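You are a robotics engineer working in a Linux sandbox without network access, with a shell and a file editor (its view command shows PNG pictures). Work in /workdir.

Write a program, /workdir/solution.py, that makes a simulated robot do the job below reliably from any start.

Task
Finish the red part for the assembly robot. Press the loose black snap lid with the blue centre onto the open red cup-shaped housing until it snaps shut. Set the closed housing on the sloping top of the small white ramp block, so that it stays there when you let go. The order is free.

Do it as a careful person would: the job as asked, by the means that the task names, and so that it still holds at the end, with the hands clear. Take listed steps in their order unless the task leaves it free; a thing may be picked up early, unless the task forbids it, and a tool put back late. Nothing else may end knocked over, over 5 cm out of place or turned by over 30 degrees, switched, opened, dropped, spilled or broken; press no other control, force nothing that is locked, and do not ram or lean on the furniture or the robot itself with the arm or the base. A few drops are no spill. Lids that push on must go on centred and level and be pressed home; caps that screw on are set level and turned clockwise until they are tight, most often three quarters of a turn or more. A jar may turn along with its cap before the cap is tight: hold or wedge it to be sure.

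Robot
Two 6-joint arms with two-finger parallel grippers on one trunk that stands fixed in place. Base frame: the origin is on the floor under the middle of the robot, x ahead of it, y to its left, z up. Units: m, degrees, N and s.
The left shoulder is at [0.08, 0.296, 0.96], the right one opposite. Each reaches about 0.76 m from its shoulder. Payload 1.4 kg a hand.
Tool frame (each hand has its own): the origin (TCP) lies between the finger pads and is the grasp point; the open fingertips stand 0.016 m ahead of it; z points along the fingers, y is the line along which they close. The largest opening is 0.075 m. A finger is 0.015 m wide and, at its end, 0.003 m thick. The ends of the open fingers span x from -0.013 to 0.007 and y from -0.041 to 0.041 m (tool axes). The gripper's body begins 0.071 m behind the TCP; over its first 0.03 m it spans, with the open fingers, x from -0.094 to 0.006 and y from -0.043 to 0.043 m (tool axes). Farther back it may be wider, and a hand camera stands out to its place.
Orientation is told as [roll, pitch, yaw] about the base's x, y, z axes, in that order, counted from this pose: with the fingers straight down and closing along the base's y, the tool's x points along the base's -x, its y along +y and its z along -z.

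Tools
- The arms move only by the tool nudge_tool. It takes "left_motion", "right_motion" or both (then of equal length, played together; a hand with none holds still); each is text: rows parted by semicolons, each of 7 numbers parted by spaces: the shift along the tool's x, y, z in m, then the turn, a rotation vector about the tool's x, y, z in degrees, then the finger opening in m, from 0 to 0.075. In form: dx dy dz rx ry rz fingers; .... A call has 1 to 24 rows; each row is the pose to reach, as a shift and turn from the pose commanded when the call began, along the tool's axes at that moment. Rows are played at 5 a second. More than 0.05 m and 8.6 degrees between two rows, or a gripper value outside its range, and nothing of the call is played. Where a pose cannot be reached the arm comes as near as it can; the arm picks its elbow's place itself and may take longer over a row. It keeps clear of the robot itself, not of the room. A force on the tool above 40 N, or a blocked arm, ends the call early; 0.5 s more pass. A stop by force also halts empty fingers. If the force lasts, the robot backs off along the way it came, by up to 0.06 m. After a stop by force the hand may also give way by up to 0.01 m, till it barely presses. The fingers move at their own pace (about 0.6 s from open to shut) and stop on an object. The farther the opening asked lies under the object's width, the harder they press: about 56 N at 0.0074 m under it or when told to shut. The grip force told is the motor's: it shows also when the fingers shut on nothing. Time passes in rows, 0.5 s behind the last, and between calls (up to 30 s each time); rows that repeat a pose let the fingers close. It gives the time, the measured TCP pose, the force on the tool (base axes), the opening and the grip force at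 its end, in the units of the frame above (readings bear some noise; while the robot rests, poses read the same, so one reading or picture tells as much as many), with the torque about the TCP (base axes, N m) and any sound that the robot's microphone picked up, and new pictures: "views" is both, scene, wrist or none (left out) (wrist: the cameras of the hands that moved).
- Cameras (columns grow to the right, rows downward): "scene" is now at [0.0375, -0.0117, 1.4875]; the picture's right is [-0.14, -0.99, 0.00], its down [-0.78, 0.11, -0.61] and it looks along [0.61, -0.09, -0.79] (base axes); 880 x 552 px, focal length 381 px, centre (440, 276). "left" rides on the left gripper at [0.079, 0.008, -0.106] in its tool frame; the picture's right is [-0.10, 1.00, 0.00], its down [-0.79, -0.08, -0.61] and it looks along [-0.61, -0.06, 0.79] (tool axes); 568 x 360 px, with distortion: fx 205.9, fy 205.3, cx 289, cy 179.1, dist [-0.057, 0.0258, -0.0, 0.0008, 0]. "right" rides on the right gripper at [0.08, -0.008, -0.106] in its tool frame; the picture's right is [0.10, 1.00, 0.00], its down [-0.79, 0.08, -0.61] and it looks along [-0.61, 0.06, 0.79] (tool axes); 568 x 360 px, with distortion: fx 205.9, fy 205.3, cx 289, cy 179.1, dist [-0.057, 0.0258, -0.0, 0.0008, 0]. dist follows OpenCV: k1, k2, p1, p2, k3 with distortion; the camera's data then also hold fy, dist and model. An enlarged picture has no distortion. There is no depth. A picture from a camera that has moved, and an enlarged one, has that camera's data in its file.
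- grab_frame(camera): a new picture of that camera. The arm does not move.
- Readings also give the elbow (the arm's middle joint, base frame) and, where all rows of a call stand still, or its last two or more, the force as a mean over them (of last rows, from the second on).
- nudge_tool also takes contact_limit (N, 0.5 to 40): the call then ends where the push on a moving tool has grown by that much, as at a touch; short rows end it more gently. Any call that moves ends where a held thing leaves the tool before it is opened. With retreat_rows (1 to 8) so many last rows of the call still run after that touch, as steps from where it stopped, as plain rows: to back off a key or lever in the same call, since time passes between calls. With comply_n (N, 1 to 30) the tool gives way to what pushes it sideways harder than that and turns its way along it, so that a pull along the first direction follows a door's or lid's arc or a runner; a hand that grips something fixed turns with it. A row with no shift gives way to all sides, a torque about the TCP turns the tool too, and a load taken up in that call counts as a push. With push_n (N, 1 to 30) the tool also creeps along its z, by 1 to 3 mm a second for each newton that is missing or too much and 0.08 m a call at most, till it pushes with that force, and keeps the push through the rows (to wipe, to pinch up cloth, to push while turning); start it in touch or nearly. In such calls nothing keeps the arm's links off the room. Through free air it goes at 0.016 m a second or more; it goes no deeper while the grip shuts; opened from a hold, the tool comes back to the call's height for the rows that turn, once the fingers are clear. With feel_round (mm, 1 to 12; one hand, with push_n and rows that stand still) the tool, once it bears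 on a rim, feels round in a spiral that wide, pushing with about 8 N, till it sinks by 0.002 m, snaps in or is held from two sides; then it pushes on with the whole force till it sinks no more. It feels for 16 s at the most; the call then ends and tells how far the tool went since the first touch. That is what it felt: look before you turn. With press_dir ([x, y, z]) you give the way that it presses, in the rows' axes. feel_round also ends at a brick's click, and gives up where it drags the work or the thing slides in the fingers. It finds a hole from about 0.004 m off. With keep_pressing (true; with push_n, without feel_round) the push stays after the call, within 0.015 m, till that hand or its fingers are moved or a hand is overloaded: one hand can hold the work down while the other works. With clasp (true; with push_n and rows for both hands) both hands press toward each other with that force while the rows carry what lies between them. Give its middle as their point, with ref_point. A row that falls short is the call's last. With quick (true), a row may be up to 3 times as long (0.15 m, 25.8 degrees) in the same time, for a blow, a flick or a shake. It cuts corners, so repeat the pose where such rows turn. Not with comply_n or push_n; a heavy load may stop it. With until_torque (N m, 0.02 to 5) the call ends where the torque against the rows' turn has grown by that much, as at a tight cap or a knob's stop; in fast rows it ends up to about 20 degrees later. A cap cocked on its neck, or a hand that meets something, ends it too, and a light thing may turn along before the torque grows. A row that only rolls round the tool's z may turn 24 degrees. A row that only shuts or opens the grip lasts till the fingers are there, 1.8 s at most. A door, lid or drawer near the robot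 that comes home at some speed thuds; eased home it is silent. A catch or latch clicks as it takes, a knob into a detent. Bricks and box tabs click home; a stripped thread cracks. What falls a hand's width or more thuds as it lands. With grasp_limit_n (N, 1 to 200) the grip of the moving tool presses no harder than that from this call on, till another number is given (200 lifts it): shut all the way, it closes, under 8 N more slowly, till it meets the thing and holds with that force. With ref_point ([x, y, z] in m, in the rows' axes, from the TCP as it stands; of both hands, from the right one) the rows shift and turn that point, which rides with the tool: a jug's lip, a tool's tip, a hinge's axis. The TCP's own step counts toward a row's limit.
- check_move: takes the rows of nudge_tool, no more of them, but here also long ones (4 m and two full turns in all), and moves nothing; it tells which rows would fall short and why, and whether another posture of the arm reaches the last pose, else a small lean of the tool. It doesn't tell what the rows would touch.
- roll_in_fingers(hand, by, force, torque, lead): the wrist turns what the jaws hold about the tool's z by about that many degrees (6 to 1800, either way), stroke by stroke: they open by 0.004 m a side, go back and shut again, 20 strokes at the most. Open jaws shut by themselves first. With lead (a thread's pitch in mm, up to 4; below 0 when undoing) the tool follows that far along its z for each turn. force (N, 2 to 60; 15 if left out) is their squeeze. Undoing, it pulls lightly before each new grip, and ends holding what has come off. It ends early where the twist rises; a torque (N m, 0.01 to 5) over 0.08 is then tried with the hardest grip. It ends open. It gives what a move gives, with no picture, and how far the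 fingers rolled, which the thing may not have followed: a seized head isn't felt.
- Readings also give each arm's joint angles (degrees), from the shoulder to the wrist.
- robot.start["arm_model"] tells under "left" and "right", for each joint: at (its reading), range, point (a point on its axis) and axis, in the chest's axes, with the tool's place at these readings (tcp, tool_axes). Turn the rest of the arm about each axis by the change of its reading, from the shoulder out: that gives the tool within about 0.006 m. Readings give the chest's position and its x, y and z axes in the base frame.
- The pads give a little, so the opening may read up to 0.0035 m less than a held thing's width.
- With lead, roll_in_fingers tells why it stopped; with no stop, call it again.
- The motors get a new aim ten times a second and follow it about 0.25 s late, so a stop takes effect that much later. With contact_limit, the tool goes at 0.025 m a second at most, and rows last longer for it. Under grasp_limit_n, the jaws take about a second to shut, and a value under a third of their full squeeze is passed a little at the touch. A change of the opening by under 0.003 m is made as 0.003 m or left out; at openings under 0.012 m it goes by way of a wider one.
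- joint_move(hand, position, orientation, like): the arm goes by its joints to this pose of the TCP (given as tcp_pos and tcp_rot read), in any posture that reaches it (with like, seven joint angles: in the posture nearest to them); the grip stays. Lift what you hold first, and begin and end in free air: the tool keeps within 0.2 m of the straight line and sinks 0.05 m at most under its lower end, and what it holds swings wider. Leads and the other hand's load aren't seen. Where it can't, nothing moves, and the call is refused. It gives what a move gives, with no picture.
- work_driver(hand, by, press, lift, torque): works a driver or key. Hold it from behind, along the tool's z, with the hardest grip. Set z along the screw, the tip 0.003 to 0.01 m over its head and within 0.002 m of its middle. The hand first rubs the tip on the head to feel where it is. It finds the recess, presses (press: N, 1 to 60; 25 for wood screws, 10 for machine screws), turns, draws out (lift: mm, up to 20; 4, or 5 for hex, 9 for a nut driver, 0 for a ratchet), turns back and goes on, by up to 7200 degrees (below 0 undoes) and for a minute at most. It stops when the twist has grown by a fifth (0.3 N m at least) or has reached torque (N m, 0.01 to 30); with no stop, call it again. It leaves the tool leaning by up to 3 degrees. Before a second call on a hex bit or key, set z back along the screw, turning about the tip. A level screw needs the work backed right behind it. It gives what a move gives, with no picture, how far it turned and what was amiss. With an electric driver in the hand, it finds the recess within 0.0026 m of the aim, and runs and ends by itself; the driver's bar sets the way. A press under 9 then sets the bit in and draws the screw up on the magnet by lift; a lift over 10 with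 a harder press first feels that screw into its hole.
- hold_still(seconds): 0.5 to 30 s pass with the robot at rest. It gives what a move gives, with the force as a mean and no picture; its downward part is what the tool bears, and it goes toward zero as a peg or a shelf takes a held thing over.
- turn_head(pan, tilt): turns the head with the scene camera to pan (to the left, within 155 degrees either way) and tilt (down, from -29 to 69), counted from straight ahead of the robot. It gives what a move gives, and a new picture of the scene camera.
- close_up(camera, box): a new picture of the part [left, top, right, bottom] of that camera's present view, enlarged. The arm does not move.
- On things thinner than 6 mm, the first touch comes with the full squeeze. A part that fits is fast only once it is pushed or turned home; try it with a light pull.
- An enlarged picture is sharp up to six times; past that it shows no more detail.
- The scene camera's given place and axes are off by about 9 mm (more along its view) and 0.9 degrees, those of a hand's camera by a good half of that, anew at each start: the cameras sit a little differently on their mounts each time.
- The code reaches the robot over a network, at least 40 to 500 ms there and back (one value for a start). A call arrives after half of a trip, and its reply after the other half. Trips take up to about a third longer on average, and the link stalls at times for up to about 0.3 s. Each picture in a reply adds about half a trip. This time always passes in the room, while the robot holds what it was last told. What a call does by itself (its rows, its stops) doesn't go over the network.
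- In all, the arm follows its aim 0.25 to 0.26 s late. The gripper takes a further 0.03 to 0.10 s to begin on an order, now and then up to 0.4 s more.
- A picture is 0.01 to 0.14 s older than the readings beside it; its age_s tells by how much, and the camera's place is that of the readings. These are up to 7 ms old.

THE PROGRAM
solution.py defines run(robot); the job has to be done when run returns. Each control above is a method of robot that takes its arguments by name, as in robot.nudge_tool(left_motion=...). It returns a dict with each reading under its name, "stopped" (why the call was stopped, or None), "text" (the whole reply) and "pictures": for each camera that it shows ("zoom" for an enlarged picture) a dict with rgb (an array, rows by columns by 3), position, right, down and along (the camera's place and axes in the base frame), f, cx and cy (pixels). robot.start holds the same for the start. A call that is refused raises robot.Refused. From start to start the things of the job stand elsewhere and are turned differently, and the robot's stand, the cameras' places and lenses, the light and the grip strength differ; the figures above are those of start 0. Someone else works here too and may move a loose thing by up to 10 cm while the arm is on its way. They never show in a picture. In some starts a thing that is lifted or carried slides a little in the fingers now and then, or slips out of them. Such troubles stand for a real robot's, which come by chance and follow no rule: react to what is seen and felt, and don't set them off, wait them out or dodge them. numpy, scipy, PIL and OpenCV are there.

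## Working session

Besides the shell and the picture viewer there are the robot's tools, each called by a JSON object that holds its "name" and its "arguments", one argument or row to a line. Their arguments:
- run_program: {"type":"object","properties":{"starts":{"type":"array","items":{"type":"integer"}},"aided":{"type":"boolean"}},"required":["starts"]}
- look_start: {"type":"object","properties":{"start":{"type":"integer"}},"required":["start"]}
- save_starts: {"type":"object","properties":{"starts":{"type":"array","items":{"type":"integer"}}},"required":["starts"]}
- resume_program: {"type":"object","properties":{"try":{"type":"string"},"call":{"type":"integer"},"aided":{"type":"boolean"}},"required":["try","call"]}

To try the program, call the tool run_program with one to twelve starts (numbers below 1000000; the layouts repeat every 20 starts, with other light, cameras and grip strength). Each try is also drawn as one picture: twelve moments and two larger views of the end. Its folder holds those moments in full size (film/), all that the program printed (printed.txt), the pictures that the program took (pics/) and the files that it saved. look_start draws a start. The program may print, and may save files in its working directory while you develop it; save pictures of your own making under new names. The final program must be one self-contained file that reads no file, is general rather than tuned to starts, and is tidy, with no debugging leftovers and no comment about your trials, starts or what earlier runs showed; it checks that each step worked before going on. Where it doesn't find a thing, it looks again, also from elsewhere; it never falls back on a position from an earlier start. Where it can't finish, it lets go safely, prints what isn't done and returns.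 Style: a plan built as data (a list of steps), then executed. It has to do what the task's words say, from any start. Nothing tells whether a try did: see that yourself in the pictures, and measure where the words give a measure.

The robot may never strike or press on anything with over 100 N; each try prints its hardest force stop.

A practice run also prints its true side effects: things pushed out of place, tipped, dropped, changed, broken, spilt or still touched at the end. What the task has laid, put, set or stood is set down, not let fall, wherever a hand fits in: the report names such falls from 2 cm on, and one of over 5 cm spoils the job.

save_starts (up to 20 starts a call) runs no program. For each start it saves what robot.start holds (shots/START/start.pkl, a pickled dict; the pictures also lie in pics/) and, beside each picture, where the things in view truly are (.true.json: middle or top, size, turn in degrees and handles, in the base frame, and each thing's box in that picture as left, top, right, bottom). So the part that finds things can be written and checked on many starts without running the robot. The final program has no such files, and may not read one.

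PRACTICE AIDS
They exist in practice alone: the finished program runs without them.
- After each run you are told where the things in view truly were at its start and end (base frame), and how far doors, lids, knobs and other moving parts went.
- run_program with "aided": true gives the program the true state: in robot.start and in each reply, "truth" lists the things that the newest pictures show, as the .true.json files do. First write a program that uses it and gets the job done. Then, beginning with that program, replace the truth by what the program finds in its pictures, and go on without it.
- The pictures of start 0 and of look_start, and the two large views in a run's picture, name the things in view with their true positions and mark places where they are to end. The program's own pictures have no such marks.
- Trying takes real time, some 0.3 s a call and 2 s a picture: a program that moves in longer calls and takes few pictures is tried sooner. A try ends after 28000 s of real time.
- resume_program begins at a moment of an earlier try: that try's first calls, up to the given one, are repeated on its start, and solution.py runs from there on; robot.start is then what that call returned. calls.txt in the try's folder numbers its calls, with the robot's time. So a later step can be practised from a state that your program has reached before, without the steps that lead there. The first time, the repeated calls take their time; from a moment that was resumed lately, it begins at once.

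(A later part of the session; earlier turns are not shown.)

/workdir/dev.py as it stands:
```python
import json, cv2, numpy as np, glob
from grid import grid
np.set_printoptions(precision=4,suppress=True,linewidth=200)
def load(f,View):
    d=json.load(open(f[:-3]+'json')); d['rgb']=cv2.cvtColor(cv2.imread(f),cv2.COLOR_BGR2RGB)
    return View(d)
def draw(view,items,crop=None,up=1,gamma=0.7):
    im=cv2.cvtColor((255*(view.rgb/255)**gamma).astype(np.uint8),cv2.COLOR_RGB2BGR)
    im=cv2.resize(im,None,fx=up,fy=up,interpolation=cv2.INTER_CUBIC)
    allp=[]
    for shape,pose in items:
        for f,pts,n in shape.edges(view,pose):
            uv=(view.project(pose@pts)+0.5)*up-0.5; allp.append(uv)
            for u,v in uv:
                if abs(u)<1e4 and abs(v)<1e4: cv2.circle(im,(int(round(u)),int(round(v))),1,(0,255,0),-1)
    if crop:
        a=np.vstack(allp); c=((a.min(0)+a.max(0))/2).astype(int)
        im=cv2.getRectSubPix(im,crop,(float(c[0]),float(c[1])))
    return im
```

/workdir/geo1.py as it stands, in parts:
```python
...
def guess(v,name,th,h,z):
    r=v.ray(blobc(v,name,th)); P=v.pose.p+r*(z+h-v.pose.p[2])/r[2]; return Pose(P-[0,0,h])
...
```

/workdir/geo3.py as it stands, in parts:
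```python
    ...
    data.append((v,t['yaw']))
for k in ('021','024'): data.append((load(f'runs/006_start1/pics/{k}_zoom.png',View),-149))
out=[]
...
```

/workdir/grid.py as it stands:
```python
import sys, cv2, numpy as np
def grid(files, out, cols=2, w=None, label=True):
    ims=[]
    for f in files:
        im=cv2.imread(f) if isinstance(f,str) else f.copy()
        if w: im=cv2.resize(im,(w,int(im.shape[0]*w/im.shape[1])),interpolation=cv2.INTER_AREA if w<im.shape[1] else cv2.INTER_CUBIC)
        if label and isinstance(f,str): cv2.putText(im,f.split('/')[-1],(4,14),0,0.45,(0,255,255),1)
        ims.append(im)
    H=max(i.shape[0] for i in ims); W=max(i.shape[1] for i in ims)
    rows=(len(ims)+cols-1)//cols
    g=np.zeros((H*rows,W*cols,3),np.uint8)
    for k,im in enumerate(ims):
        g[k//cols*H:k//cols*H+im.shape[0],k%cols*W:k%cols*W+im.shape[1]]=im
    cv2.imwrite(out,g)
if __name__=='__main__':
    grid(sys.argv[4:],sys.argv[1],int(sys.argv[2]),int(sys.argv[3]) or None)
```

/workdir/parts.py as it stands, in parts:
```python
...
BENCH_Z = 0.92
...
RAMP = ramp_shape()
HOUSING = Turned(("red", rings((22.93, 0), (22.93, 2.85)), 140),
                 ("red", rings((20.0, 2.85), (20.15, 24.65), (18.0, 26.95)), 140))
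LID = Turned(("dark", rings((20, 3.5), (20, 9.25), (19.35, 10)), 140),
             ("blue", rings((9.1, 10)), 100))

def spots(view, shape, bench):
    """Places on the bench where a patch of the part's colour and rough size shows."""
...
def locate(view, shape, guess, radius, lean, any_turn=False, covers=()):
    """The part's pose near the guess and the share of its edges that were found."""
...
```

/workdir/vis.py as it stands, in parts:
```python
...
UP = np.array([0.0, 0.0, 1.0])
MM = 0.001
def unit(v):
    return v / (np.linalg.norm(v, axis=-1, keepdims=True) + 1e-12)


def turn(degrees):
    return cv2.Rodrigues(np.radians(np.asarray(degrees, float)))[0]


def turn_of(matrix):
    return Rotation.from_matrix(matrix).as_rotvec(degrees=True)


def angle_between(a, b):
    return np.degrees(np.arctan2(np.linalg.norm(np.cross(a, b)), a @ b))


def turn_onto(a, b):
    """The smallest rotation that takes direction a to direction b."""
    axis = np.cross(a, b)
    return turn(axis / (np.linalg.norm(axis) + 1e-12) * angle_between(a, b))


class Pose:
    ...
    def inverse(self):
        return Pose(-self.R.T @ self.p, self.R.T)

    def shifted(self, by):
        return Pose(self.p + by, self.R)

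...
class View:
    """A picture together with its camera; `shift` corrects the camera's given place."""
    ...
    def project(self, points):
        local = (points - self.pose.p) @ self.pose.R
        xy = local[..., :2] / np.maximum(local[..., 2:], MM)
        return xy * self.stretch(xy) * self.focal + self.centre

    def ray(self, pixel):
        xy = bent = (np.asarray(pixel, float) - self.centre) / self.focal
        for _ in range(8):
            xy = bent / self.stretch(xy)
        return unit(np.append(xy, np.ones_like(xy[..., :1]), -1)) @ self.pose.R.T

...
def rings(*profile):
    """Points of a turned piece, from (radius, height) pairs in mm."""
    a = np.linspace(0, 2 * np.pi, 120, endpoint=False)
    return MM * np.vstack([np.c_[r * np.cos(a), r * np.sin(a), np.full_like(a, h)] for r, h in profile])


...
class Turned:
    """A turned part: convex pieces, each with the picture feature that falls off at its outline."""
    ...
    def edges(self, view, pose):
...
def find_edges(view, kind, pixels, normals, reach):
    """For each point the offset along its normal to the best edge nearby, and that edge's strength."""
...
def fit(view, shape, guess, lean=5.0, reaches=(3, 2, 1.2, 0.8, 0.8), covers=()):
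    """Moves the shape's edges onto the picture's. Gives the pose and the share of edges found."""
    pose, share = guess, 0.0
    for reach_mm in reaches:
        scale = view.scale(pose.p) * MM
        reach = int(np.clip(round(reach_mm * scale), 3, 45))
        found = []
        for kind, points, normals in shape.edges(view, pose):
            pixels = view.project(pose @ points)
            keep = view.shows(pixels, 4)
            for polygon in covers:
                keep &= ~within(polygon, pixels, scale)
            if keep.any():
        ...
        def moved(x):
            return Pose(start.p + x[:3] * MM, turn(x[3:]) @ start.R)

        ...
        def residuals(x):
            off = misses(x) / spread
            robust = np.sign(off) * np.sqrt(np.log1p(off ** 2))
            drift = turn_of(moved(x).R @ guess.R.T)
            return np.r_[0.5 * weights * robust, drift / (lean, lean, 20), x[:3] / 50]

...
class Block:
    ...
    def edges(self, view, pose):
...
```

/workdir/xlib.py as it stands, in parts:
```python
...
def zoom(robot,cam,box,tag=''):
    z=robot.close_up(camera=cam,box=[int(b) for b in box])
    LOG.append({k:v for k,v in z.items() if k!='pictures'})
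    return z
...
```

```bash
cd /workdir; cat > hand.py <<'EOF'


# ---------------------------------------------------------------- eyes and hands

FINGERS_DOWN = np.diag([-1.0, 1.0, -1.0])
TIP = np.array([0.0062, 0.0, 0.0155])
TIP_HALF_THICKNESS = 0.0013
GOOD_FIT = {HOUSING: 0.6, LID: 0.6, RAMP: 0.5}


class Trouble(Exception):
    """A step did not work; the robot lets go, looks again and plans anew."""


def tool_turn(heading, tilt):
    """Fingers that close level and lean outward along the heading."""
    return turn(UP * heading) @ turn((0, -tilt, 0)) @ FINGERS_DOWN


class Eye:
    """A camera that finds the parts."""

    name = "scene"
    lean = 1.5

    def __init__(self, robot):
        self.robot = robot
        self.whole = View(robot.start["pictures"][self.name])

    def take(self, reply):
        return View(next(iter(reply["pictures"].values())))

    def overview(self):
        self.whole = self.take(self.robot.grab_frame(camera=self.name))
        return self.whole

    def close_up(self, points, margin):
        pixels = self.whole.project(points)
        border = margin * self.whole.scale(points.mean(0))
        low, high = pixels.min(0) - border, pixels.max(0) + border
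        size = np.clip(high - low, self.whole.size / 6, self.whole.size)
        corner = np.clip((low + high - size) / 2, 0, self.whole.size - size)
        return self.take(self.robot.close_up(camera=self.name, box=[int(v) for v in (*corner, *(corner + size))]))

    def inspect(self, shape, guess, radius, any_turn=False):
        view = self.close_up(guess @ shape.cloud, radius)
        pose, share = locate(view, shape, guess, radius, self.lean, any_turn)
        DBG(view, [(shape, pose)], share)
        return pose if share >= GOOD_FIT[shape] else None


class Hand(Eye):
    """An arm with its gripper and camera. `pose` is the tool's pose as read, put right by what the camera saw."""

    lean = 6.0

    def __init__(self, robot, side):
        self.name = side
        super().__init__(robot)
        self.reply = robot.start
        self.mount = self.read().inverse() @ self.whole.pose
        self.skew = np.eye(3)
        self.mount_error = None
        self.opening = self.reply[side + "_gripper_width"]
        self.note(robot.start)

    def read(self):
        rpy = Rotation.from_euler("xyz", self.reply[self.name + "_tcp_rot"], degrees=True)
        return Pose(self.reply[self.name + "_tcp_pos"], rpy.as_matrix() @ FINGERS_DOWN)

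    def note(self, reply=None):
        self.reply = reply or self.reply
        self.pose = self.read() @ Pose((0, 0, 0), self.skew)
        self.width = self.reply[self.name + "_gripper_width"]
        self.whole.pose = self.pose @ self.mount

    def take(self, reply):
        if self.name + "_tcp_pos" in reply:
            self.note(reply)
        view = super().take(reply)
        view.pose = self.pose @ self.mount
        return view

    def move(self, goal, stride=0.035, hold=0, **options):
        """Goes straight toward the goal in one call and gives the reason if the call was stopped."""
        read = self.read()
        step = read.inverse() @ Pose(goal.p, goal.R @ self.skew.T)
        spin = turn_of(step.R)
        count = int(np.clip(np.ceil(max(np.linalg.norm(step.p) / stride, np.linalg.norm(spin) / 7)), 1, 24 - hold))
        parts = [(k + 1) / count for k in range(count)] + [1.0] * hold
        rows = ";".join(" ".join(f"{v:.5f}" for v in (*step.p * part, *spin * part, self.opening)) for part in parts)
        self.note(self.robot.nudge_tool(**{self.name + "_motion": rows}, **options))
        DBGMOVE(self, goal, options)
        return self.reply["stopped"]

    def go(self, goal, within=0.008, tries=3, stride=0.035):
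        """Moves through free air, and corrects for the joints' friction till the tool is near enough."""
        for _ in range(tries):
            stopped = self.move(goal, stride)
            if stopped:
                raise Trouble(f"the {self.name} hand was stopped: {stopped}")
            if np.linalg.norm(goal.p - self.pose.p) < within:
                return
        if np.linalg.norm(goal.p - self.pose.p) > 0.015:
            raise Trouble(f"the {self.name} hand cannot reach its goal")

    def set_fingers(self, opening, **options):
        self.opening = opening
        return self.move(self.pose, hold=2, **options)

    def find_fingertips(self):
        """Finds the camera's true place on the hand from where it sees the two open fingertips."""
        span = np.array([0, self.width / 2 + TIP_HALF_THICKNESS, 0])
        tips = self.pose @ np.array([TIP - span, TIP + span])
        view = self.close_up(tips, 0.02)
        scale = view.scale(tips[0])
        grid = np.dstack(np.meshgrid(*map(np.arange, view.size))).astype(float)
        grey, rays = view.rgb[..., :2].sum(2), []
        for tip in tips:
            pixel = view.project(tip)
            ahead = unit(view.project(tip + self.pose.axis * MM) - pixel) * 0 + unit(view.project(tip + self.pose.R @ (MM, 0, 0)) - pixel)
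            near = np.linalg.norm(grid - pixel, axis=2) < 0.018 * scale
            if not near.any():
                return False
            dark, light = np.percentile(grey[near], (4, 60))
            _, labels, stats, _ = cv2.connectedComponentsWithStats((near & (grey < (dark + light) / 2)).astype(np.uint8))
            if light < 1.6 * dark or len(stats) < 2:
                return False
            finger = grid[labels == 1 + np.argmax(stats[1:, cv2.CC_STAT_AREA])]
            reach = finger @ ahead
            end = finger[reach > reach.max() - 0.7 * MM * scale].mean(0)
            rays.append(view.ray(end + ahead * (reach.max() - end @ ahead)) @ self.pose.R)
        ranges = np.linalg.lstsq(np.column_stack([-rays[0], rays[1]]), 2 * span, rcond=None)[0]
        seen = self.mount.p + ranges[:, None] * np.array(rays)
        error = seen.mean(0) - TIP
        print('   tips', (error*1000).round(1), ((seen[1] - seen[0] - 2*span)*1000).round(1))
        if np.linalg.norm(error) > 0.016 or np.linalg.norm(seen[1] - seen[0] - 2 * span) > 0.002:
            return False
        self.mount_error = error
        self.mount = self.mount.shifted(-error)
        self.note()
        return True

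    def level_by(self, standing):
        """Takes the hand's true lean from a part that stands on the bench; gives that part's corrected pose."""
        in_tool = self.pose.inverse() @ standing
        self.skew = self.read().R.T @ turn_onto(standing.axis, UP) @ self.pose.R
        self.note()
        return self.pose @ in_tool
EOF
cat > dbg.py <<'EOF'


import os
np.set_printoptions(precision=4,suppress=True,linewidth=200)
DBGN=[0]
def DBG(view,items,share=None,tag=''):
    im=cv2.cvtColor((255*(np.clip(view.rgb,0,255)/255)**0.7).astype(np.uint8),cv2.COLOR_RGB2BGR)
    for shape,pose in items:
        if pose is None: continue
        for f,pts,n in shape.edges(view,pose):
            for u,v in view.project(pose@pts):
                if abs(u)<1e4 and abs(v)<1e4: cv2.circle(im,(int(round(u)),int(round(v))),1,(0,255,0),-1)
    DBGN[0]+=1
    cv2.putText(im,f'{tag} {np.round(share,2) if share is not None else ""}',(4,34),0,0.5,(0,255,255),1)
    cv2.imwrite(f'dbg_{DBGN[0]:03d}.jpg',im)
    print(f'   pic {DBGN[0]} {tag}',*[f'{pose.p} lean {turn_of(turn_onto(UP,pose.axis))[:2].round(1)}' for _,pose in items if pose is not None],np.round(share,2) if share is not None else '')
def DBGMOVE(h,goal,options):
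    r=h.reply
    extra={k:v for k,v in r.items() if not k.startswith(('left_','right_','chest','head','text','truth','pictures')) and k!='t' and v is not None and 'allow' not in k}
    print(f'   {h.name[0]} t{r["t"]} at',h.pose.p,'miss',((h.pose.p-goal.p)*1000).round(1),round(float(np.linalg.norm(turn_of(h.pose.R@goal.R.T))),1),'F',r[h.name+'_wrist_force'],'w',h.width,r[h.name+'_grip_force'],options or '',extra or '')
EOF
cat > exp.py <<'EOF'
def run(robot):
    eye=Eye(robot); eye.whole=eye.take(robot.turn_head(pan=0,tilt=50))
    lid=eye.inspect(LID,spots(eye.whole,LID,BENCH_Z)[0],.02); hs=eye.inspect(HOUSING,spots(eye.whole,HOUSING,BENCH_Z)[0],.02)
    h=Hand(robot,'right')
    head=lambda p: np.degrees(np.arctan2(p[1]+.3,p[0]-.06))
    tilt=28
    h.go(Pose([.38,-.3,1.03],tool_turn(0,tilt)))
    h.find_fingertips()
    R=tool_turn(head(lid.p),tilt)
    at=lambda p,z: Pose(p+UP*z-R@TIP,R)
    h.go(at(lid.p,.055))
    h.find_fingertips()
    lid=h.level_by(h.inspect(LID,lid,.03))
    h.opening=.056
    h.go(at(lid.p,.02),within=.002)
    lid=h.level_by(h.inspect(LID,lid,.01))
    h.go(at(lid.p,.003),within=.001,tries=5,stride=.01)
    lid=h.inspect(LID,lid,.01); print('tip vs lid',(h.pose@TIP-lid.p)*1000)
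    h.set_fingers(0)
    lid=h.inspect(LID,lid,.01); print('tip vs lid',(h.pose@TIP-lid.p)*1000)
    held=h.pose.inverse()@lid
    h.go(h.pose.shifted(UP*.035))
    lid=h.inspect(LID,h.pose@held,.01); held=h.pose.inverse()@lid; print('held',held.p,held.axis)
    h.go(Pose(hs.p+UP*.04-tool_turn(head(hs.p),tilt)@held.p,tool_turn(head(hs.p),tilt)))
    for z in (.035,.028,.028,.028):
        hs=h.level_by(h.inspect(HOUSING,hs,.025))
        lid=h.inspect(LID,h.pose@held,.006); held=h.pose.inverse()@lid; print('held',held.p,held.axis,'lid-housing',(lid.p-hs.p)*1000)
        R=turn_onto(lid.axis,UP)@h.pose.R
        h.go(Pose(hs.p+UP*z-R@held.p,R),within=.0007,tries=5,stride=.01)
    for k in range(10):
        hs=h.inspect(HOUSING,hs,.006)
        lid=h.inspect(LID,h.pose@held,.006); held=h.pose.inverse()@lid; print('lid-housing',(lid.p-hs.p)*1000,angle_between(lid.axis,hs.axis))
        d=hs.p-lid.p; d[2]=-.002
        if h.move(h.pose.shifted(d*[.5,.5,1])): break
    h.set_fingers(.056)
    h.go(h.pose.shifted(UP*.02))
    hs=h.inspect(HOUSING,hs,.006); lid=h.inspect(LID,lid,.006);print('lid-housing',(lid.p-hs.p)*1000,angle_between(lid.axis,hs.axis))
    robot.turn_head(pan=60,tilt=45)
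EOF
cat vis.py parts.py hand.py dbg.py exp.py > solution.py
```

```text
(no output)
```

{"name": "run_program", "arguments": {
  "starts": [4]
}}

```text
start 4: the program crashed; ended at 23 s after 34 calls; force stops 0; side effects: housing red/cap is still touched; picture: runs/007_start4/film.png
truly, at the start (base frame, m): flanged housing middle [0.476, -0.007, 0.932], turned -179.0 degrees; steep ramp block middle [0.489, 0.139, 0.938], turned -36.0 degrees; card box middle [0.645, 0.338, 0.95], turned 21.0 degrees; snap lid middle [0.5, -0.174, 0.925], turned 0.0 degrees
truly, at the end (base frame, m): flanged housing middle [0.476, -0.007, 0.932], turned -179.0 degrees; steep ramp block middle [0.489, 0.139, 0.938], turned -36.0 degrees; snap lid middle [0.476, -0.007, 0.953], turned 19.0 degrees; card box middle [0.645, 0.338, 0.95], turned 21.0 degrees; workpiece middle [0.665, -0.344, 0.936], turned 120.0 degrees; blue kit tray middle [0.665, -0.369, 0.926], turned 0.0 degrees; workpiece middle [0.715, -0.344, 0.936], turned -160.0 degrees
truly, parts that move: bench scale tare button slides from 0 (shut) to 2 (open) mm: -0 at the start, -0 to -0 on the way, -0 at the end; feed belt key slides from 0 (shut) to 3 (open) mm: -0 at the start, -0 to -0 on the way, -0 at the end; place key slides from 0 (shut) to 3 (open) mm: -0 at the start, -0 to -0 on the way, -0 at the end
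 -0.1754  0.9437] lean [-0.4  0.1] 0.75
held [0.0067 0.0002 0.0184] [-0.4639  0.     -0.8859]
   r t13.6 at [ 0.4892 -0.0091  0.9763] miss [1.4 1.7 5.7] 0.8 F [-9.1, -5.8, -5.5] w 0.0383 54.1  
   pic 8  [ 0.4836 -0.0097  0.914 ] lean [-0.  -0.1] 0.92
   pic 9  [ 0.4916 -0.0071  0.9567] lean [ 1.5 -1.5] 0.74
held [0.0066 0.0002 0.0187] [-0.4447 -0.0002 -0.8957] lid-housing [ 8.0835  2.5974 42.6227]
   r t15.2 at [ 0.4815 -0.0109  0.966 ] miss [-0.1  0.3 -2.8] 0.4 F [-9.4, -7.3, -4.2] w 0.0383 53.5  
   r t16.0 at [ 0.4824 -0.0104  0.9665] miss [ 0.8  0.8 -2.3] 0.2 F [9.3, 6.0, 3.5] w 0.0383 54.2  
   r t16.7 at [ 0.4807 -0.0127  0.9632] miss [-0.9 -1.5 -5.6] 0.8 F [8.4, 5.3, 2.6] w 0.0383 53.9  
   r t17.5 at [ 0.4809 -0.0111  0.9691] miss [-0.7  0.1  0.3] 0.0 F [10.3, 6.4, 4.5] w 0.0383 54.2  
   r t18.2 at [ 0.481  -0.0111  0.9687] miss [-0.6  0.1 -0.1] 0.2 F [0.5, 0.2, -1.0] w 0.0383 53.6  
   pic 10  [ 0.4819 -0.0078  0.915 ] lean [ 0.5 -0.6] 0.75
   pic 11  [ 0.4822 -0.0101  0.9492] lean [-0.7  0.7] 0.71
held [0.007  0.0002 0.0182] [-0.4461  0.0019 -0.895 ] lid-housing [ 0.7613 -1.8402 34.2434]
   r t19.4 at [ 0.481  -0.0098  0.9615] miss [ 1.  -0.3 -0.9] 0.2 F [6.8, 4.5, 2.0] w 0.0383 53.9  
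   r t20.2 at [ 0.4808 -0.0094  0.9613] miss [ 0.8  0.1 -1.1] 0.3 F [1.4, 0.4, -1.4] w 0.0383 54.2  
   r t20.9 at [ 0.4801 -0.0096  0.9642] miss [ 0.1 -0.1  1.8] 0.3 F [-0.7, -1.1, -1.9] w 0.0383 54.4  
   r t21.7 at [ 0.48   -0.0099  0.9633] miss [-0.  -0.4  0.9] 0.3 F [3.4, 2.4, 0.0] w 0.0383 54.0  
   r t22.5 at [ 0.4799 -0.0096  0.9633] miss [-0.1 -0.1  0.9] 0.3 F [5.5, 3.4, 1.8] w 0.0383 53.8  
   pic 12  [ 0.4818 -0.0079  0.9148] lean [-0.3  0.4] 0.71
   pic 13  [ 0.4306 -0.0467  0.9794] lean [ 0.5 -0.4] 0.47
Traceback (most recent call last):
  File "solution.py", line 551, in run
    lid=h.inspect(LID,h.pose@held,.006); held=h.pose.inverse()@lid; print('held',held.p,held.axis,'lid-housing',(lid.p-hs.p)*1000)
                                              ~~~~~~~~~~~~~~~~^~~~
  File "solution.py", line 41, in __matmul__
    return np.asarray(other) @ self.R.T + self.p
           ~~~~~~~~~~~~~~~~~~^~~~~~~~~~
ValueError: matmul: Input operand 0 does not have enough dimensions (has 0, gufunc core with signature (n?,k),(k,m?)->(n?,m?) requires 1)
```

```bash
cd /workdir; head -26 runs/007_start4/printed.txt; python3 grid.py view/a.png 3 568 runs/007_start4/dbg_00[4-689].jpg runs/007_start4/dbg_01[0-3].jpg
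```

```text
   pic 1  [ 0.5128 -0.1775  0.9132] lean [0.3 0.5] 0.99
   pic 2  [ 0.49   -0.0091  0.9112] lean [0.3 0.8] 0.99
   r t3.8 at [ 0.3791 -0.2997  1.033 ] miss [-0.9  0.3  3. ] 0.5 F [-0.1, -1.5, 2.0] w 0.075 0.1  
   tips [ 2.8 -0.8 -3.6] [-0.5 -0.  -0.3]
   r t5.7 at [ 0.5109 -0.1804  0.9831] miss [-0.2 -2.4 -1.7] 1.0 F [-7.4, -1.6, -3.4] w 0.075 0.1  
   tips [ 0. -0. -0.] [-0.5 -0.  -0.3]
   pic 3  [ 0.5027 -0.1751  0.9146] lean [-0.4  2.6] 0.95
   r t7.2 at [ 0.5056 -0.1755  0.9559] miss [ 1.5 -0.3  5. ] 0.5 F [-3.0, -1.6, 0.2] w 0.056 0.2  
   r t8.0 at [ 0.5045 -0.175   0.9496] miss [ 0.4  0.2 -1.3] 0.3 F [-1.2, -0.4, 0.1] w 0.056 0.1  
   pic 4  [ 0.5053 -0.1743  0.9147] lean [0.3 0.1] 0.86
   r t9.1 at [ 0.503  -0.1756  0.9344] miss [-0.6 -0.7  0.1] 0.4 F [1.5, 0.1, 1.8] w 0.056 0.0  
   pic 5  [ 0.5054 -0.1746  0.9149] lean [-0.1 -0.1] 0.77
tip vs lid [-0.6706 -0.622   2.9074]
   r t10.7 at [ 0.5033 -0.176   0.9341] miss [ 0.3 -0.4 -0.3] 0.1 F [1.9, 0.1, 2.8] w 0.0383 54.0  
   pic 6  [ 0.5063 -0.1751  0.9146] lean [-0.2 -0.4] 0.72
tip vs lid [-1.228  -0.5299  2.9513]
   r t11.8 at [ 0.5027 -0.1762  0.9631] miss [-0.6 -0.2 -6. ] 0.6 F [-6.7, -3.2, -3.1] w 0.0383 53.5  
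   pic 7  [ 0.5051 -0.1754  0.9437] lean [-0.4  0.1] 0.75
held [0.0067 0.0002 0.0184] [-0.4639  0.     -0.8859]
   r t13.6 at [ 0.4892 -0.0091  0.9763] miss [1.4 1.7 5.7] 0.8 F [-9.1, -5.8, -5.5] w 0.0383 54.1  
   pic 8  [ 0.4836 -0.0097  0.914 ] lean [-0.  -0.1] 0.92
   pic 9  [ 0.4916 -0.0071  0.9567] lean [ 1.5 -1.5] 0.74
held [0.0066 0.0002 0.0187] [-0.4447 -0.0002 -0.8957] lid-housing [ 8.0835  2.5974 42.6227]
   r t15.2 at [ 0.4815 -0.0109  0.966 ] miss [-0.1  0.3 -2.8] 0.4 F [-9.4, -7.3, -4.2] w 0.0383 53.5  
   r t16.0 at [ 0.4824 -0.0104  0.9665] miss [ 0.8  0.8 -2.3] 0.2 F [9.3, 6.0, 3.5] w 0.0383 54.2  
   r t16.7 at [ 0.4807 -0.0127  0.9632] miss [-0.9 -1.5 -5.6] 0.8 F [8.4, 5.3, 2.6] w 0.0383 53.9  
```

View /workdir/view/a.png

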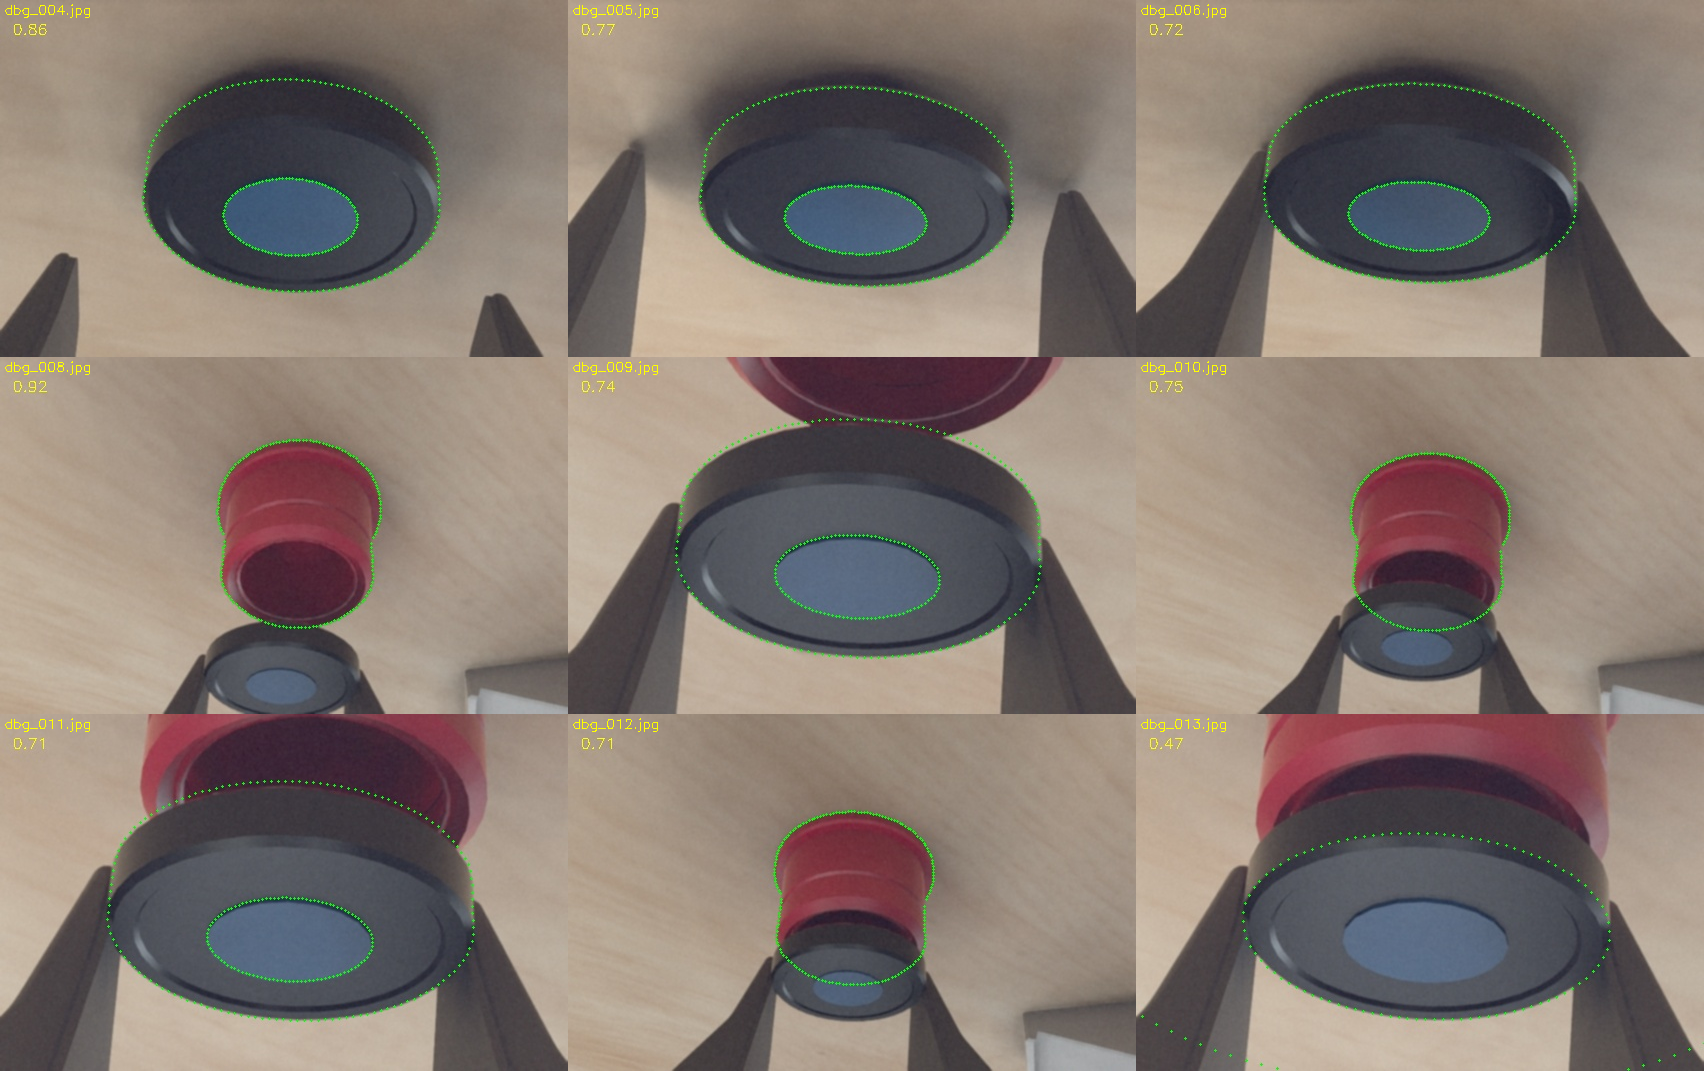

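```bash
cd /workdir
cat > geo7.py <<'EOF'
exec(open('vis.py').read()+open('parts.py').read())
from dev import *
fs=sorted(glob.glob('runs/007_start4/pics/*zoom.png')); print(len(fs))
fs=fs[:2]+fs[4:]
def lid(p): return Turned(('any',rings((20,p[0]),(20,10-p[1]),(20-p[2],10)),140),('blue',rings((p[3],10+p[4])),100))
vs=[load(fs[k-1],View) for k in (3,4,7,9,11,13)]+[load(f'runs/006_start1/pics/{k}_zoom.png',View) for k in ('003','006')]
P=[[0.5027,-0.1751,0.9146],[0.5053,-0.1743,0.9147],[0.5051,-0.1754,0.9437],[0.4916,-0.0071,0.9567],[0.4822,-0.0101,0.9492],[0.482,-0.009,0.943],[0.5123,-0.087,0.9194],[0.5138,-0.0873,0.9223]]
p=p0=np.array([4,.75,.65,9.1,0.1])
res=[locate(v,lid(p),Pose(g),.01,6) for v,g in zip(vs,P)]
for r in res: print(r[0].p,r[1])
poses=[r[0] for r in res]
for it in range(3):
    D=[]
    for i,(v,ps) in enumerate(zip(vs,poses)):
        for j,(f,pts,n) in enumerate(lid(p).edges(v,ps)):
            uv=v.project(ps@pts); o,s=find_edges(v,f,uv,n,4); D.append((i,j,(uv+n*o[:,None])[s>.06]))
    def resid(x):
        sh=lid(x[:5]); out=[(x[:5]-p0)*.3]
        for i,j,t in D:
            d=x[5+5*i:][:5]; ps=Pose(poses[i].p+d[:3]*MM,turn([d[3],d[4],0])@poses[i].R)
            uv=vs[i].project(ps@sh.pieces[j][1]); hl=uv[ConvexHull(uv).vertices]; e=np.roll(hl,-1,0)-hl; nn=unit(e[:,::-1]*(1,-1))
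            out.append((t@nn.T-(hl*nn).sum(1)).max(1))
        return np.concatenate(out)
    def jac(x):
        f=resid(x); return np.array([(resid(x+1e-2*e)-f)/1e-2 for e in np.eye(len(x))]).T
    r=least_squares(resid,np.r_[p,np.zeros(5*len(vs))],jac,loss='cauchy',f_scale=.4,max_nfev=20); p=r.x[:5]
    poses=[Pose(ps.p+r.x[5+5*i:][:3]*MM,turn([*r.x[8+5*i:][:2],0])@ps.R) for i,ps in enumerate(poses)]
    print(p.round(2),np.median(abs(r.fun)))
for ps in poses: print(ps.p,turn_of(turn_onto(UP,ps.axis)).round(1))
EOF
export OMP_NUM_THREADS=1; python3 geo7.py
```

```text
15
[ 0.4959 -0.1783  0.9191] 0.9583333333333334
[ 0.4967 -0.1779  0.9189] 0.875
[ 0.4998 -0.1777  0.9457] 0.8041666666666667
[ 0.4865 -0.0104  0.9593] 0.8791666666666667
[ 0.4783 -0.0136  0.9518] 0.9416666666666667
[ 0.4772 -0.0122  0.9462] 0.95
[ 0.5113 -0.0875  0.9205] 0.9708333333333333
[ 0.5078 -0.0902  0.9265] 0.8916666666666667
[4.16 0.76 0.56 9.01 0.3 ] 0.14822005027784257
[4.19 0.74 0.55 9.01 0.3 ] 0.1286089458687485
[4.17 0.73 0.56 9.01 0.3 ] 0.12895141173561342
[ 0.4982 -0.1775  0.9165] [-0.2  2.1  0. ]
[ 0.4992 -0.177   0.9167] [-0.  2.  0.]
[ 0.4996 -0.1778  0.9457] [-0.2  2.2  0. ]
[ 0.4862 -0.0106  0.9594] [0.2 1.5 0. ]
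[ 0.4781 -0.0138  0.9519] [-1.1  2.9  0. ]
[ 0.477  -0.0123  0.9463] [-0.3  2.   0. ]
[ 0.5118 -0.0872  0.9198] [ 0.2 -0.3  0. ]
[ 0.5131 -0.0876  0.9226] [-0.  -0.8  0. ]
```

```bash
cd /workdir; python3 - <<'EOF'
s=open('parts.py').read()
s=s.replace('''LID = Turned(("dark", rings((20, 3.5), (20, 9.25), (19.35, 10)), 140),
             ("blue", rings((9.1, 10)), 100))''','''LID = Turned(("any", rings((20, 4.15), (20, 9.27), (19.44, 10)), 140),
             ("blue", rings((9.0, 10.3)), 100))''')
open('parts.py','w').write(s)
s=open('vis.py').read()
s=s.replace("drift / (lean, lean, 20), x[:3] / 50]","drift / (lean, lean, 20), (moved(x).p - guess.p) / leeway]")
s=s.replace("    pose, share = guess, 0.0\n","    pose, share = guess, 0.0\n    leeway = 0.05 * np.linalg.norm(guess.p - view.pose.p)\n")
open('vis.py','w').write(s)
s=open('hand.py').read()
s=s.replace('''        for _ in range(tries):
            stopped = self.move(goal, stride)
''','''        for attempt in range(tries):
            short = 0.4 * (self.pose.p - goal.p) if attempt else 0
            stopped = self.move(goal.shifted(short), stride)
''')
s=s.replace("unit(view.project(tip + self.pose.axis * MM) - pixel) * 0 + ","")
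open('hand.py','w').write(s)
s=open('exp.py').read()
s=s.replace("for z in (.035,.028,.028,.028):","for z in (.034,.029):").replace("range(10)","range(14)")
s=s.replace("    robot.turn_head(pan=60","    eye.inspect(HOUSING,hs,.02)\n    robot.turn_head(pan=60")
open('exp.py','w').write(s)
EOF
cat vis.py parts.py hand.py dbg.py exp.py > solution.py
```

```text
(no output)
```

{"name": "run_program", "arguments": {
  "starts": [4]
}}

```text
start 4: the program crashed; ended at 33 s after 55 calls; force stops 0; side effects: housing red/cap is still touched; picture: runs/008_start4/film.png
truly, at the start (base frame, m): flanged housing middle [0.476, -0.007, 0.932], turned -179.0 degrees; steep ramp block middle [0.489, 0.139, 0.938], turned -36.0 degrees; card box middle [0.645, 0.338, 0.95], turned 21.0 degrees; snap lid middle [0.5, -0.174, 0.925], turned 0.0 degrees
truly, at the end (base frame, m): flanged housing middle [0.476, -0.007, 0.932], turned -179.0 degrees; steep ramp block middle [0.489, 0.139, 0.938], turned -36.0 degrees; snap lid middle [0.479, -0.004, 0.95], turned 19.0 degrees; card box middle [0.645, 0.338, 0.95], turned 21.0 degrees; workpiece middle [0.665, -0.344, 0.936], turned 120.0 degrees; blue kit tray middle [0.665, -0.369, 0.926], turned 0.0 degrees; workpiece middle [0.715, -0.344, 0.936], turned -160.0 degrees
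truly, parts that move: bench scale tare button slides from 0 (shut) to 2 (open) mm: -0 at the start, -0 to -0 on the way, -0 at the end; feed belt key slides from 0 (shut) to 3 (open) mm: -0 at the start, -0 to -0 on the way, -0 at the end; place key slides from 0 (shut) to 3 (open) mm: -0 at the start, -0 to -0 on the way, -0 at the end
829 -0.0093  0.915 ] lean [-0.1  0.3] 0.68
   pic 13  [ 0.482  -0.009   0.9441] lean [ 0.1 -0. ] 0.94
lid-housing [-0.9306  0.317  29.0694] 0.4160544444326233
   r t26.1 at [ 0.4813 -0.0095  0.9638] miss [0.3 0.9 2.4] 0.2 F [3.3, 1.2, 0.9] w 0.0384 53.9  
   pic 14  [ 0.483  -0.0092  0.9152] lean [-0.1  0.3] 0.7
   pic 15  [ 0.4828 -0.0083  0.9446] lean [ 0.2 -0.1] 0.92
lid-housing [-0.1775  0.8696 29.3683] 0.5327455630453833
   r t27.4 at [ 0.4818 -0.0097  0.9638] miss [0.4 0.2 2. ] 0.1 F [3.6, 2.0, 1.5] w 0.0384 53.8  
   pic 16  [ 0.4833 -0.0095  0.915 ] lean [-0.1  0.3] 0.68
   pic 17  [ 0.4833 -0.0085  0.9445] lean [ 0.3 -0.2] 0.92
lid-housing [ 0.0492  1.0471 29.5596] 0.5719615069472687
   r t28.9 at [ 0.4828 -0.0094  0.9618] miss [1.  0.8 0. ] 0.2 F [5.0, 3.8, 1.8] w 0.0384 54.0  
   pic 18  [ 0.4834 -0.0099  0.915 ] lean [-0.2  0.4] 0.67
   pic 19  [ 0.4844 -0.0081  0.9425] lean [ 0.4 -0.4] 0.95
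lid-housing [ 1.0591  1.7589 27.5677] 0.9435279152463572
   r t30.3 at [ 0.4836 -0.0092  0.961 ] miss [1.3 1.1 1.2] 0.4 F [9.8, 7.3, 4.2] w 0.0384 54.4  
   pic 20  [ 0.4839 -0.0099  0.9154] lean [-0.1  0.3] 0.67
   pic 21  [ 0.4853 -0.0079  0.9418] lean [ 0.6 -0.7] 0.95
lid-housing [ 1.4097  2.0115 26.3795] 1.23169958244073
   r t31.6 at [ 0.4835 -0.0092  0.9606] miss [0.6 1.  1.6] 0.4 F [6.0, 4.5, 3.3] w 0.0384 53.8  
   pic 22  [ 0.4838 -0.0098  0.9151] lean [-0.2  0.3] 0.68
   pic 23  [ 0.4852 -0.0078  0.9414] lean [ 0.8 -1. ] 0.96
lid-housing [ 1.3831  2.0085 26.3039] 1.6748186091190753
   r t33.0 at [ 0.4833 -0.0091  0.9603] miss [0.5 1.1 1.7] 0.3 F [6.5, 4.5, 3.2] w 0.0383 54.1  
   pic 24  [ 0.4837 -0.0097  0.9149] lean [-0.2  0.4] 0.68
   pic 25  [ 0.4686 -0.0199  0.9513] lean [-1.8  2.1] 0.56
Traceback (most recent call last):
  File "solution.py", line 558, in run
    lid=h.inspect(LID,h.pose@held,.006); held=h.pose.inverse()@lid; print('lid-housing',(lid.p-hs.p)*1000,angle_between(lid.axis,hs.axis))
                                              ~~~~~~~~~~~~~~~~^~~~
  File "solution.py", line 41, in __matmul__
    return np.asarray(other) @ self.R.T + self.p
           ~~~~~~~~~~~~~~~~~~^~~~~~~~~~
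ValueError: matmul: Input operand 0 does not have enough dimensions (has 0, gufunc core with signature (n?,k),(k,m?)->(n?,m?) requires 1)
```

```bash
cd /workdir; grep -v "pic " runs/008_start4/printed.txt | sed -n '14,70p' | cut -c1-220
```

```text
held [0.0072 0.0001 0.018 ] [-0.4642  0.0008 -0.8857]
   r t15.1 at [ 0.4894 -0.0126  0.9813] miss [ 1.2 -2.2 10.7] 1.5 F [-10.0, -6.8, -4.5] w 0.0384 53.9  
   r t15.8 at [ 0.4892 -0.0106  0.9761] miss [0.5 0.7 1.2] 0.5 F [3.9, 2.6, 3.5] w 0.0384 54.1  
held [0.0072 0.0001 0.0179] [-0.4643  0.0003 -0.8857] lid-housing [ 8.5826 -1.0937 42.5594]
   r t17.3 at [ 0.4816 -0.0082  0.9654] miss [ 0.5  1.1 -2.2] 0.3 F [-3.6, -3.4, -1.7] w 0.0384 54.1  
   r t18.0 at [ 0.4814 -0.0083  0.9655] miss [ 0.1  0.6 -1.2] 0.4 F [-0.3, -0.3, 1.4] w 0.0384 54.0  
   r t18.8 at [ 0.4806 -0.0088  0.9623] miss [-0.6  0.1 -4.5] 0.5 F [3.0, 2.4, 0.4] w 0.0384 54.3  
   r t19.6 at [ 0.4798 -0.0094  0.9619] miss [-1.1 -0.3 -3.6] 0.7 F [0.0, -0.1, -1.9] w 0.0384 54.2  
   r t20.3 at [ 0.4804 -0.0092  0.9663] miss [-0.2  0.1  1. ] 0.3 F [9.6, 6.3, 3.5] w 0.0384 53.9  
held [0.0072 0.0001 0.018 ] [-0.4606 -0.0005 -0.8876] lid-housing [-0.7453  0.4734 31.7302]
   r t21.7 at [ 0.4811 -0.0094  0.9648] miss [-0.   0.2  1.2] 0.1 F [10.8, 8.1, 4.0] w 0.0384 53.8  
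   r t22.5 at [ 0.4802 -0.0095  0.9635] miss [-0.9  0.  -0.6] 0.1 F [6.3, 3.7, 2.3] w 0.0384 54.4  
   r t23.2 at [ 0.4801 -0.0094  0.9635] miss [-0.6  0.2 -0. ] 0.1 F [3.4, 3.1, 1.3] w 0.0384 53.8  
   r t24.0 at [ 0.4804 -0.0096  0.9635] miss [-0.3 -0.1 -0. ] 0.1 F [-0.8, 0.0, -2.2] w 0.0384 54.0  
   r t24.8 at [ 0.4805 -0.0102  0.9634] miss [-0.3 -0.6 -0.1] 0.1 F [-2.3, -2.0, -2.4] w 0.0384 54.7  
lid-housing [-0.9306  0.317  29.0694] 0.4160544444326233
   r t26.1 at [ 0.4813 -0.0095  0.9638] miss [0.3 0.9 2.4] 0.2 F [3.3, 1.2, 0.9] w 0.0384 53.9  
lid-housing [-0.1775  0.8696 29.3683] 0.5327455630453833
   r t27.4 at [ 0.4818 -0.0097  0.9638] miss [0.4 0.2 2. ] 0.1 F [3.6, 2.0, 1.5] w 0.0384 53.8  
lid-housing [ 0.0492  1.0471 29.5596] 0.5719615069472687
   r t28.9 at [ 0.4828 -0.0094  0.9618] miss [1.  0.8 0. ] 0.2 F [5.0, 3.8, 1.8] w 0.0384 54.0  
lid-housing [ 1.0591  1.7589 27.5677] 0.9435279152463572
   r t30.3 at [ 0.4836 -0.0092  0.961 ] miss [1.3 1.1 1.2] 0.4 F [9.8, 7.3, 4.2] w 0.0384 54.4  
lid-housing [ 1.4097  2.0115 26.3795] 1.23169958244073
   r t31.6 at [ 0.4835 -0.0092  0.9606] miss [0.6 1.  1.6] 0.4 F [6.0, 4.5, 3.3] w 0.0384 53.8  
lid-housing [ 1.3831  2.0085 26.3039] 1.6748186091190753
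   r t33.0 at [ 0.4833 -0.0091  0.9603] miss [0.5 1.1 1.7] 0.3 F [6.5, 4.5, 3.2] w 0.0383 54.1  
Traceback (most recent call last):
  File "solution.py", line 558, in run
    lid=h.inspect(LID,h.pose@held,.006); held=h.pose.inverse()@lid; print('lid-housing',(lid.p-hs.p)*1000,angle_between(lid.axis,hs.axis))
                                              ~~~~~~~~~~~~~~~~^~~~
  File "solution.py", line 41, in __matmul__
    return np.asarray(other) @ self.R.T + self.p
           ~~~~~~~~~~~~~~~~~~^~~~~~~~~~
ValueError: matmul: Input operand 0 does not have enough dimensions (has 0, gufunc core with signature (n?,k),(k,m?)->(n?,m?) requires 1)
```

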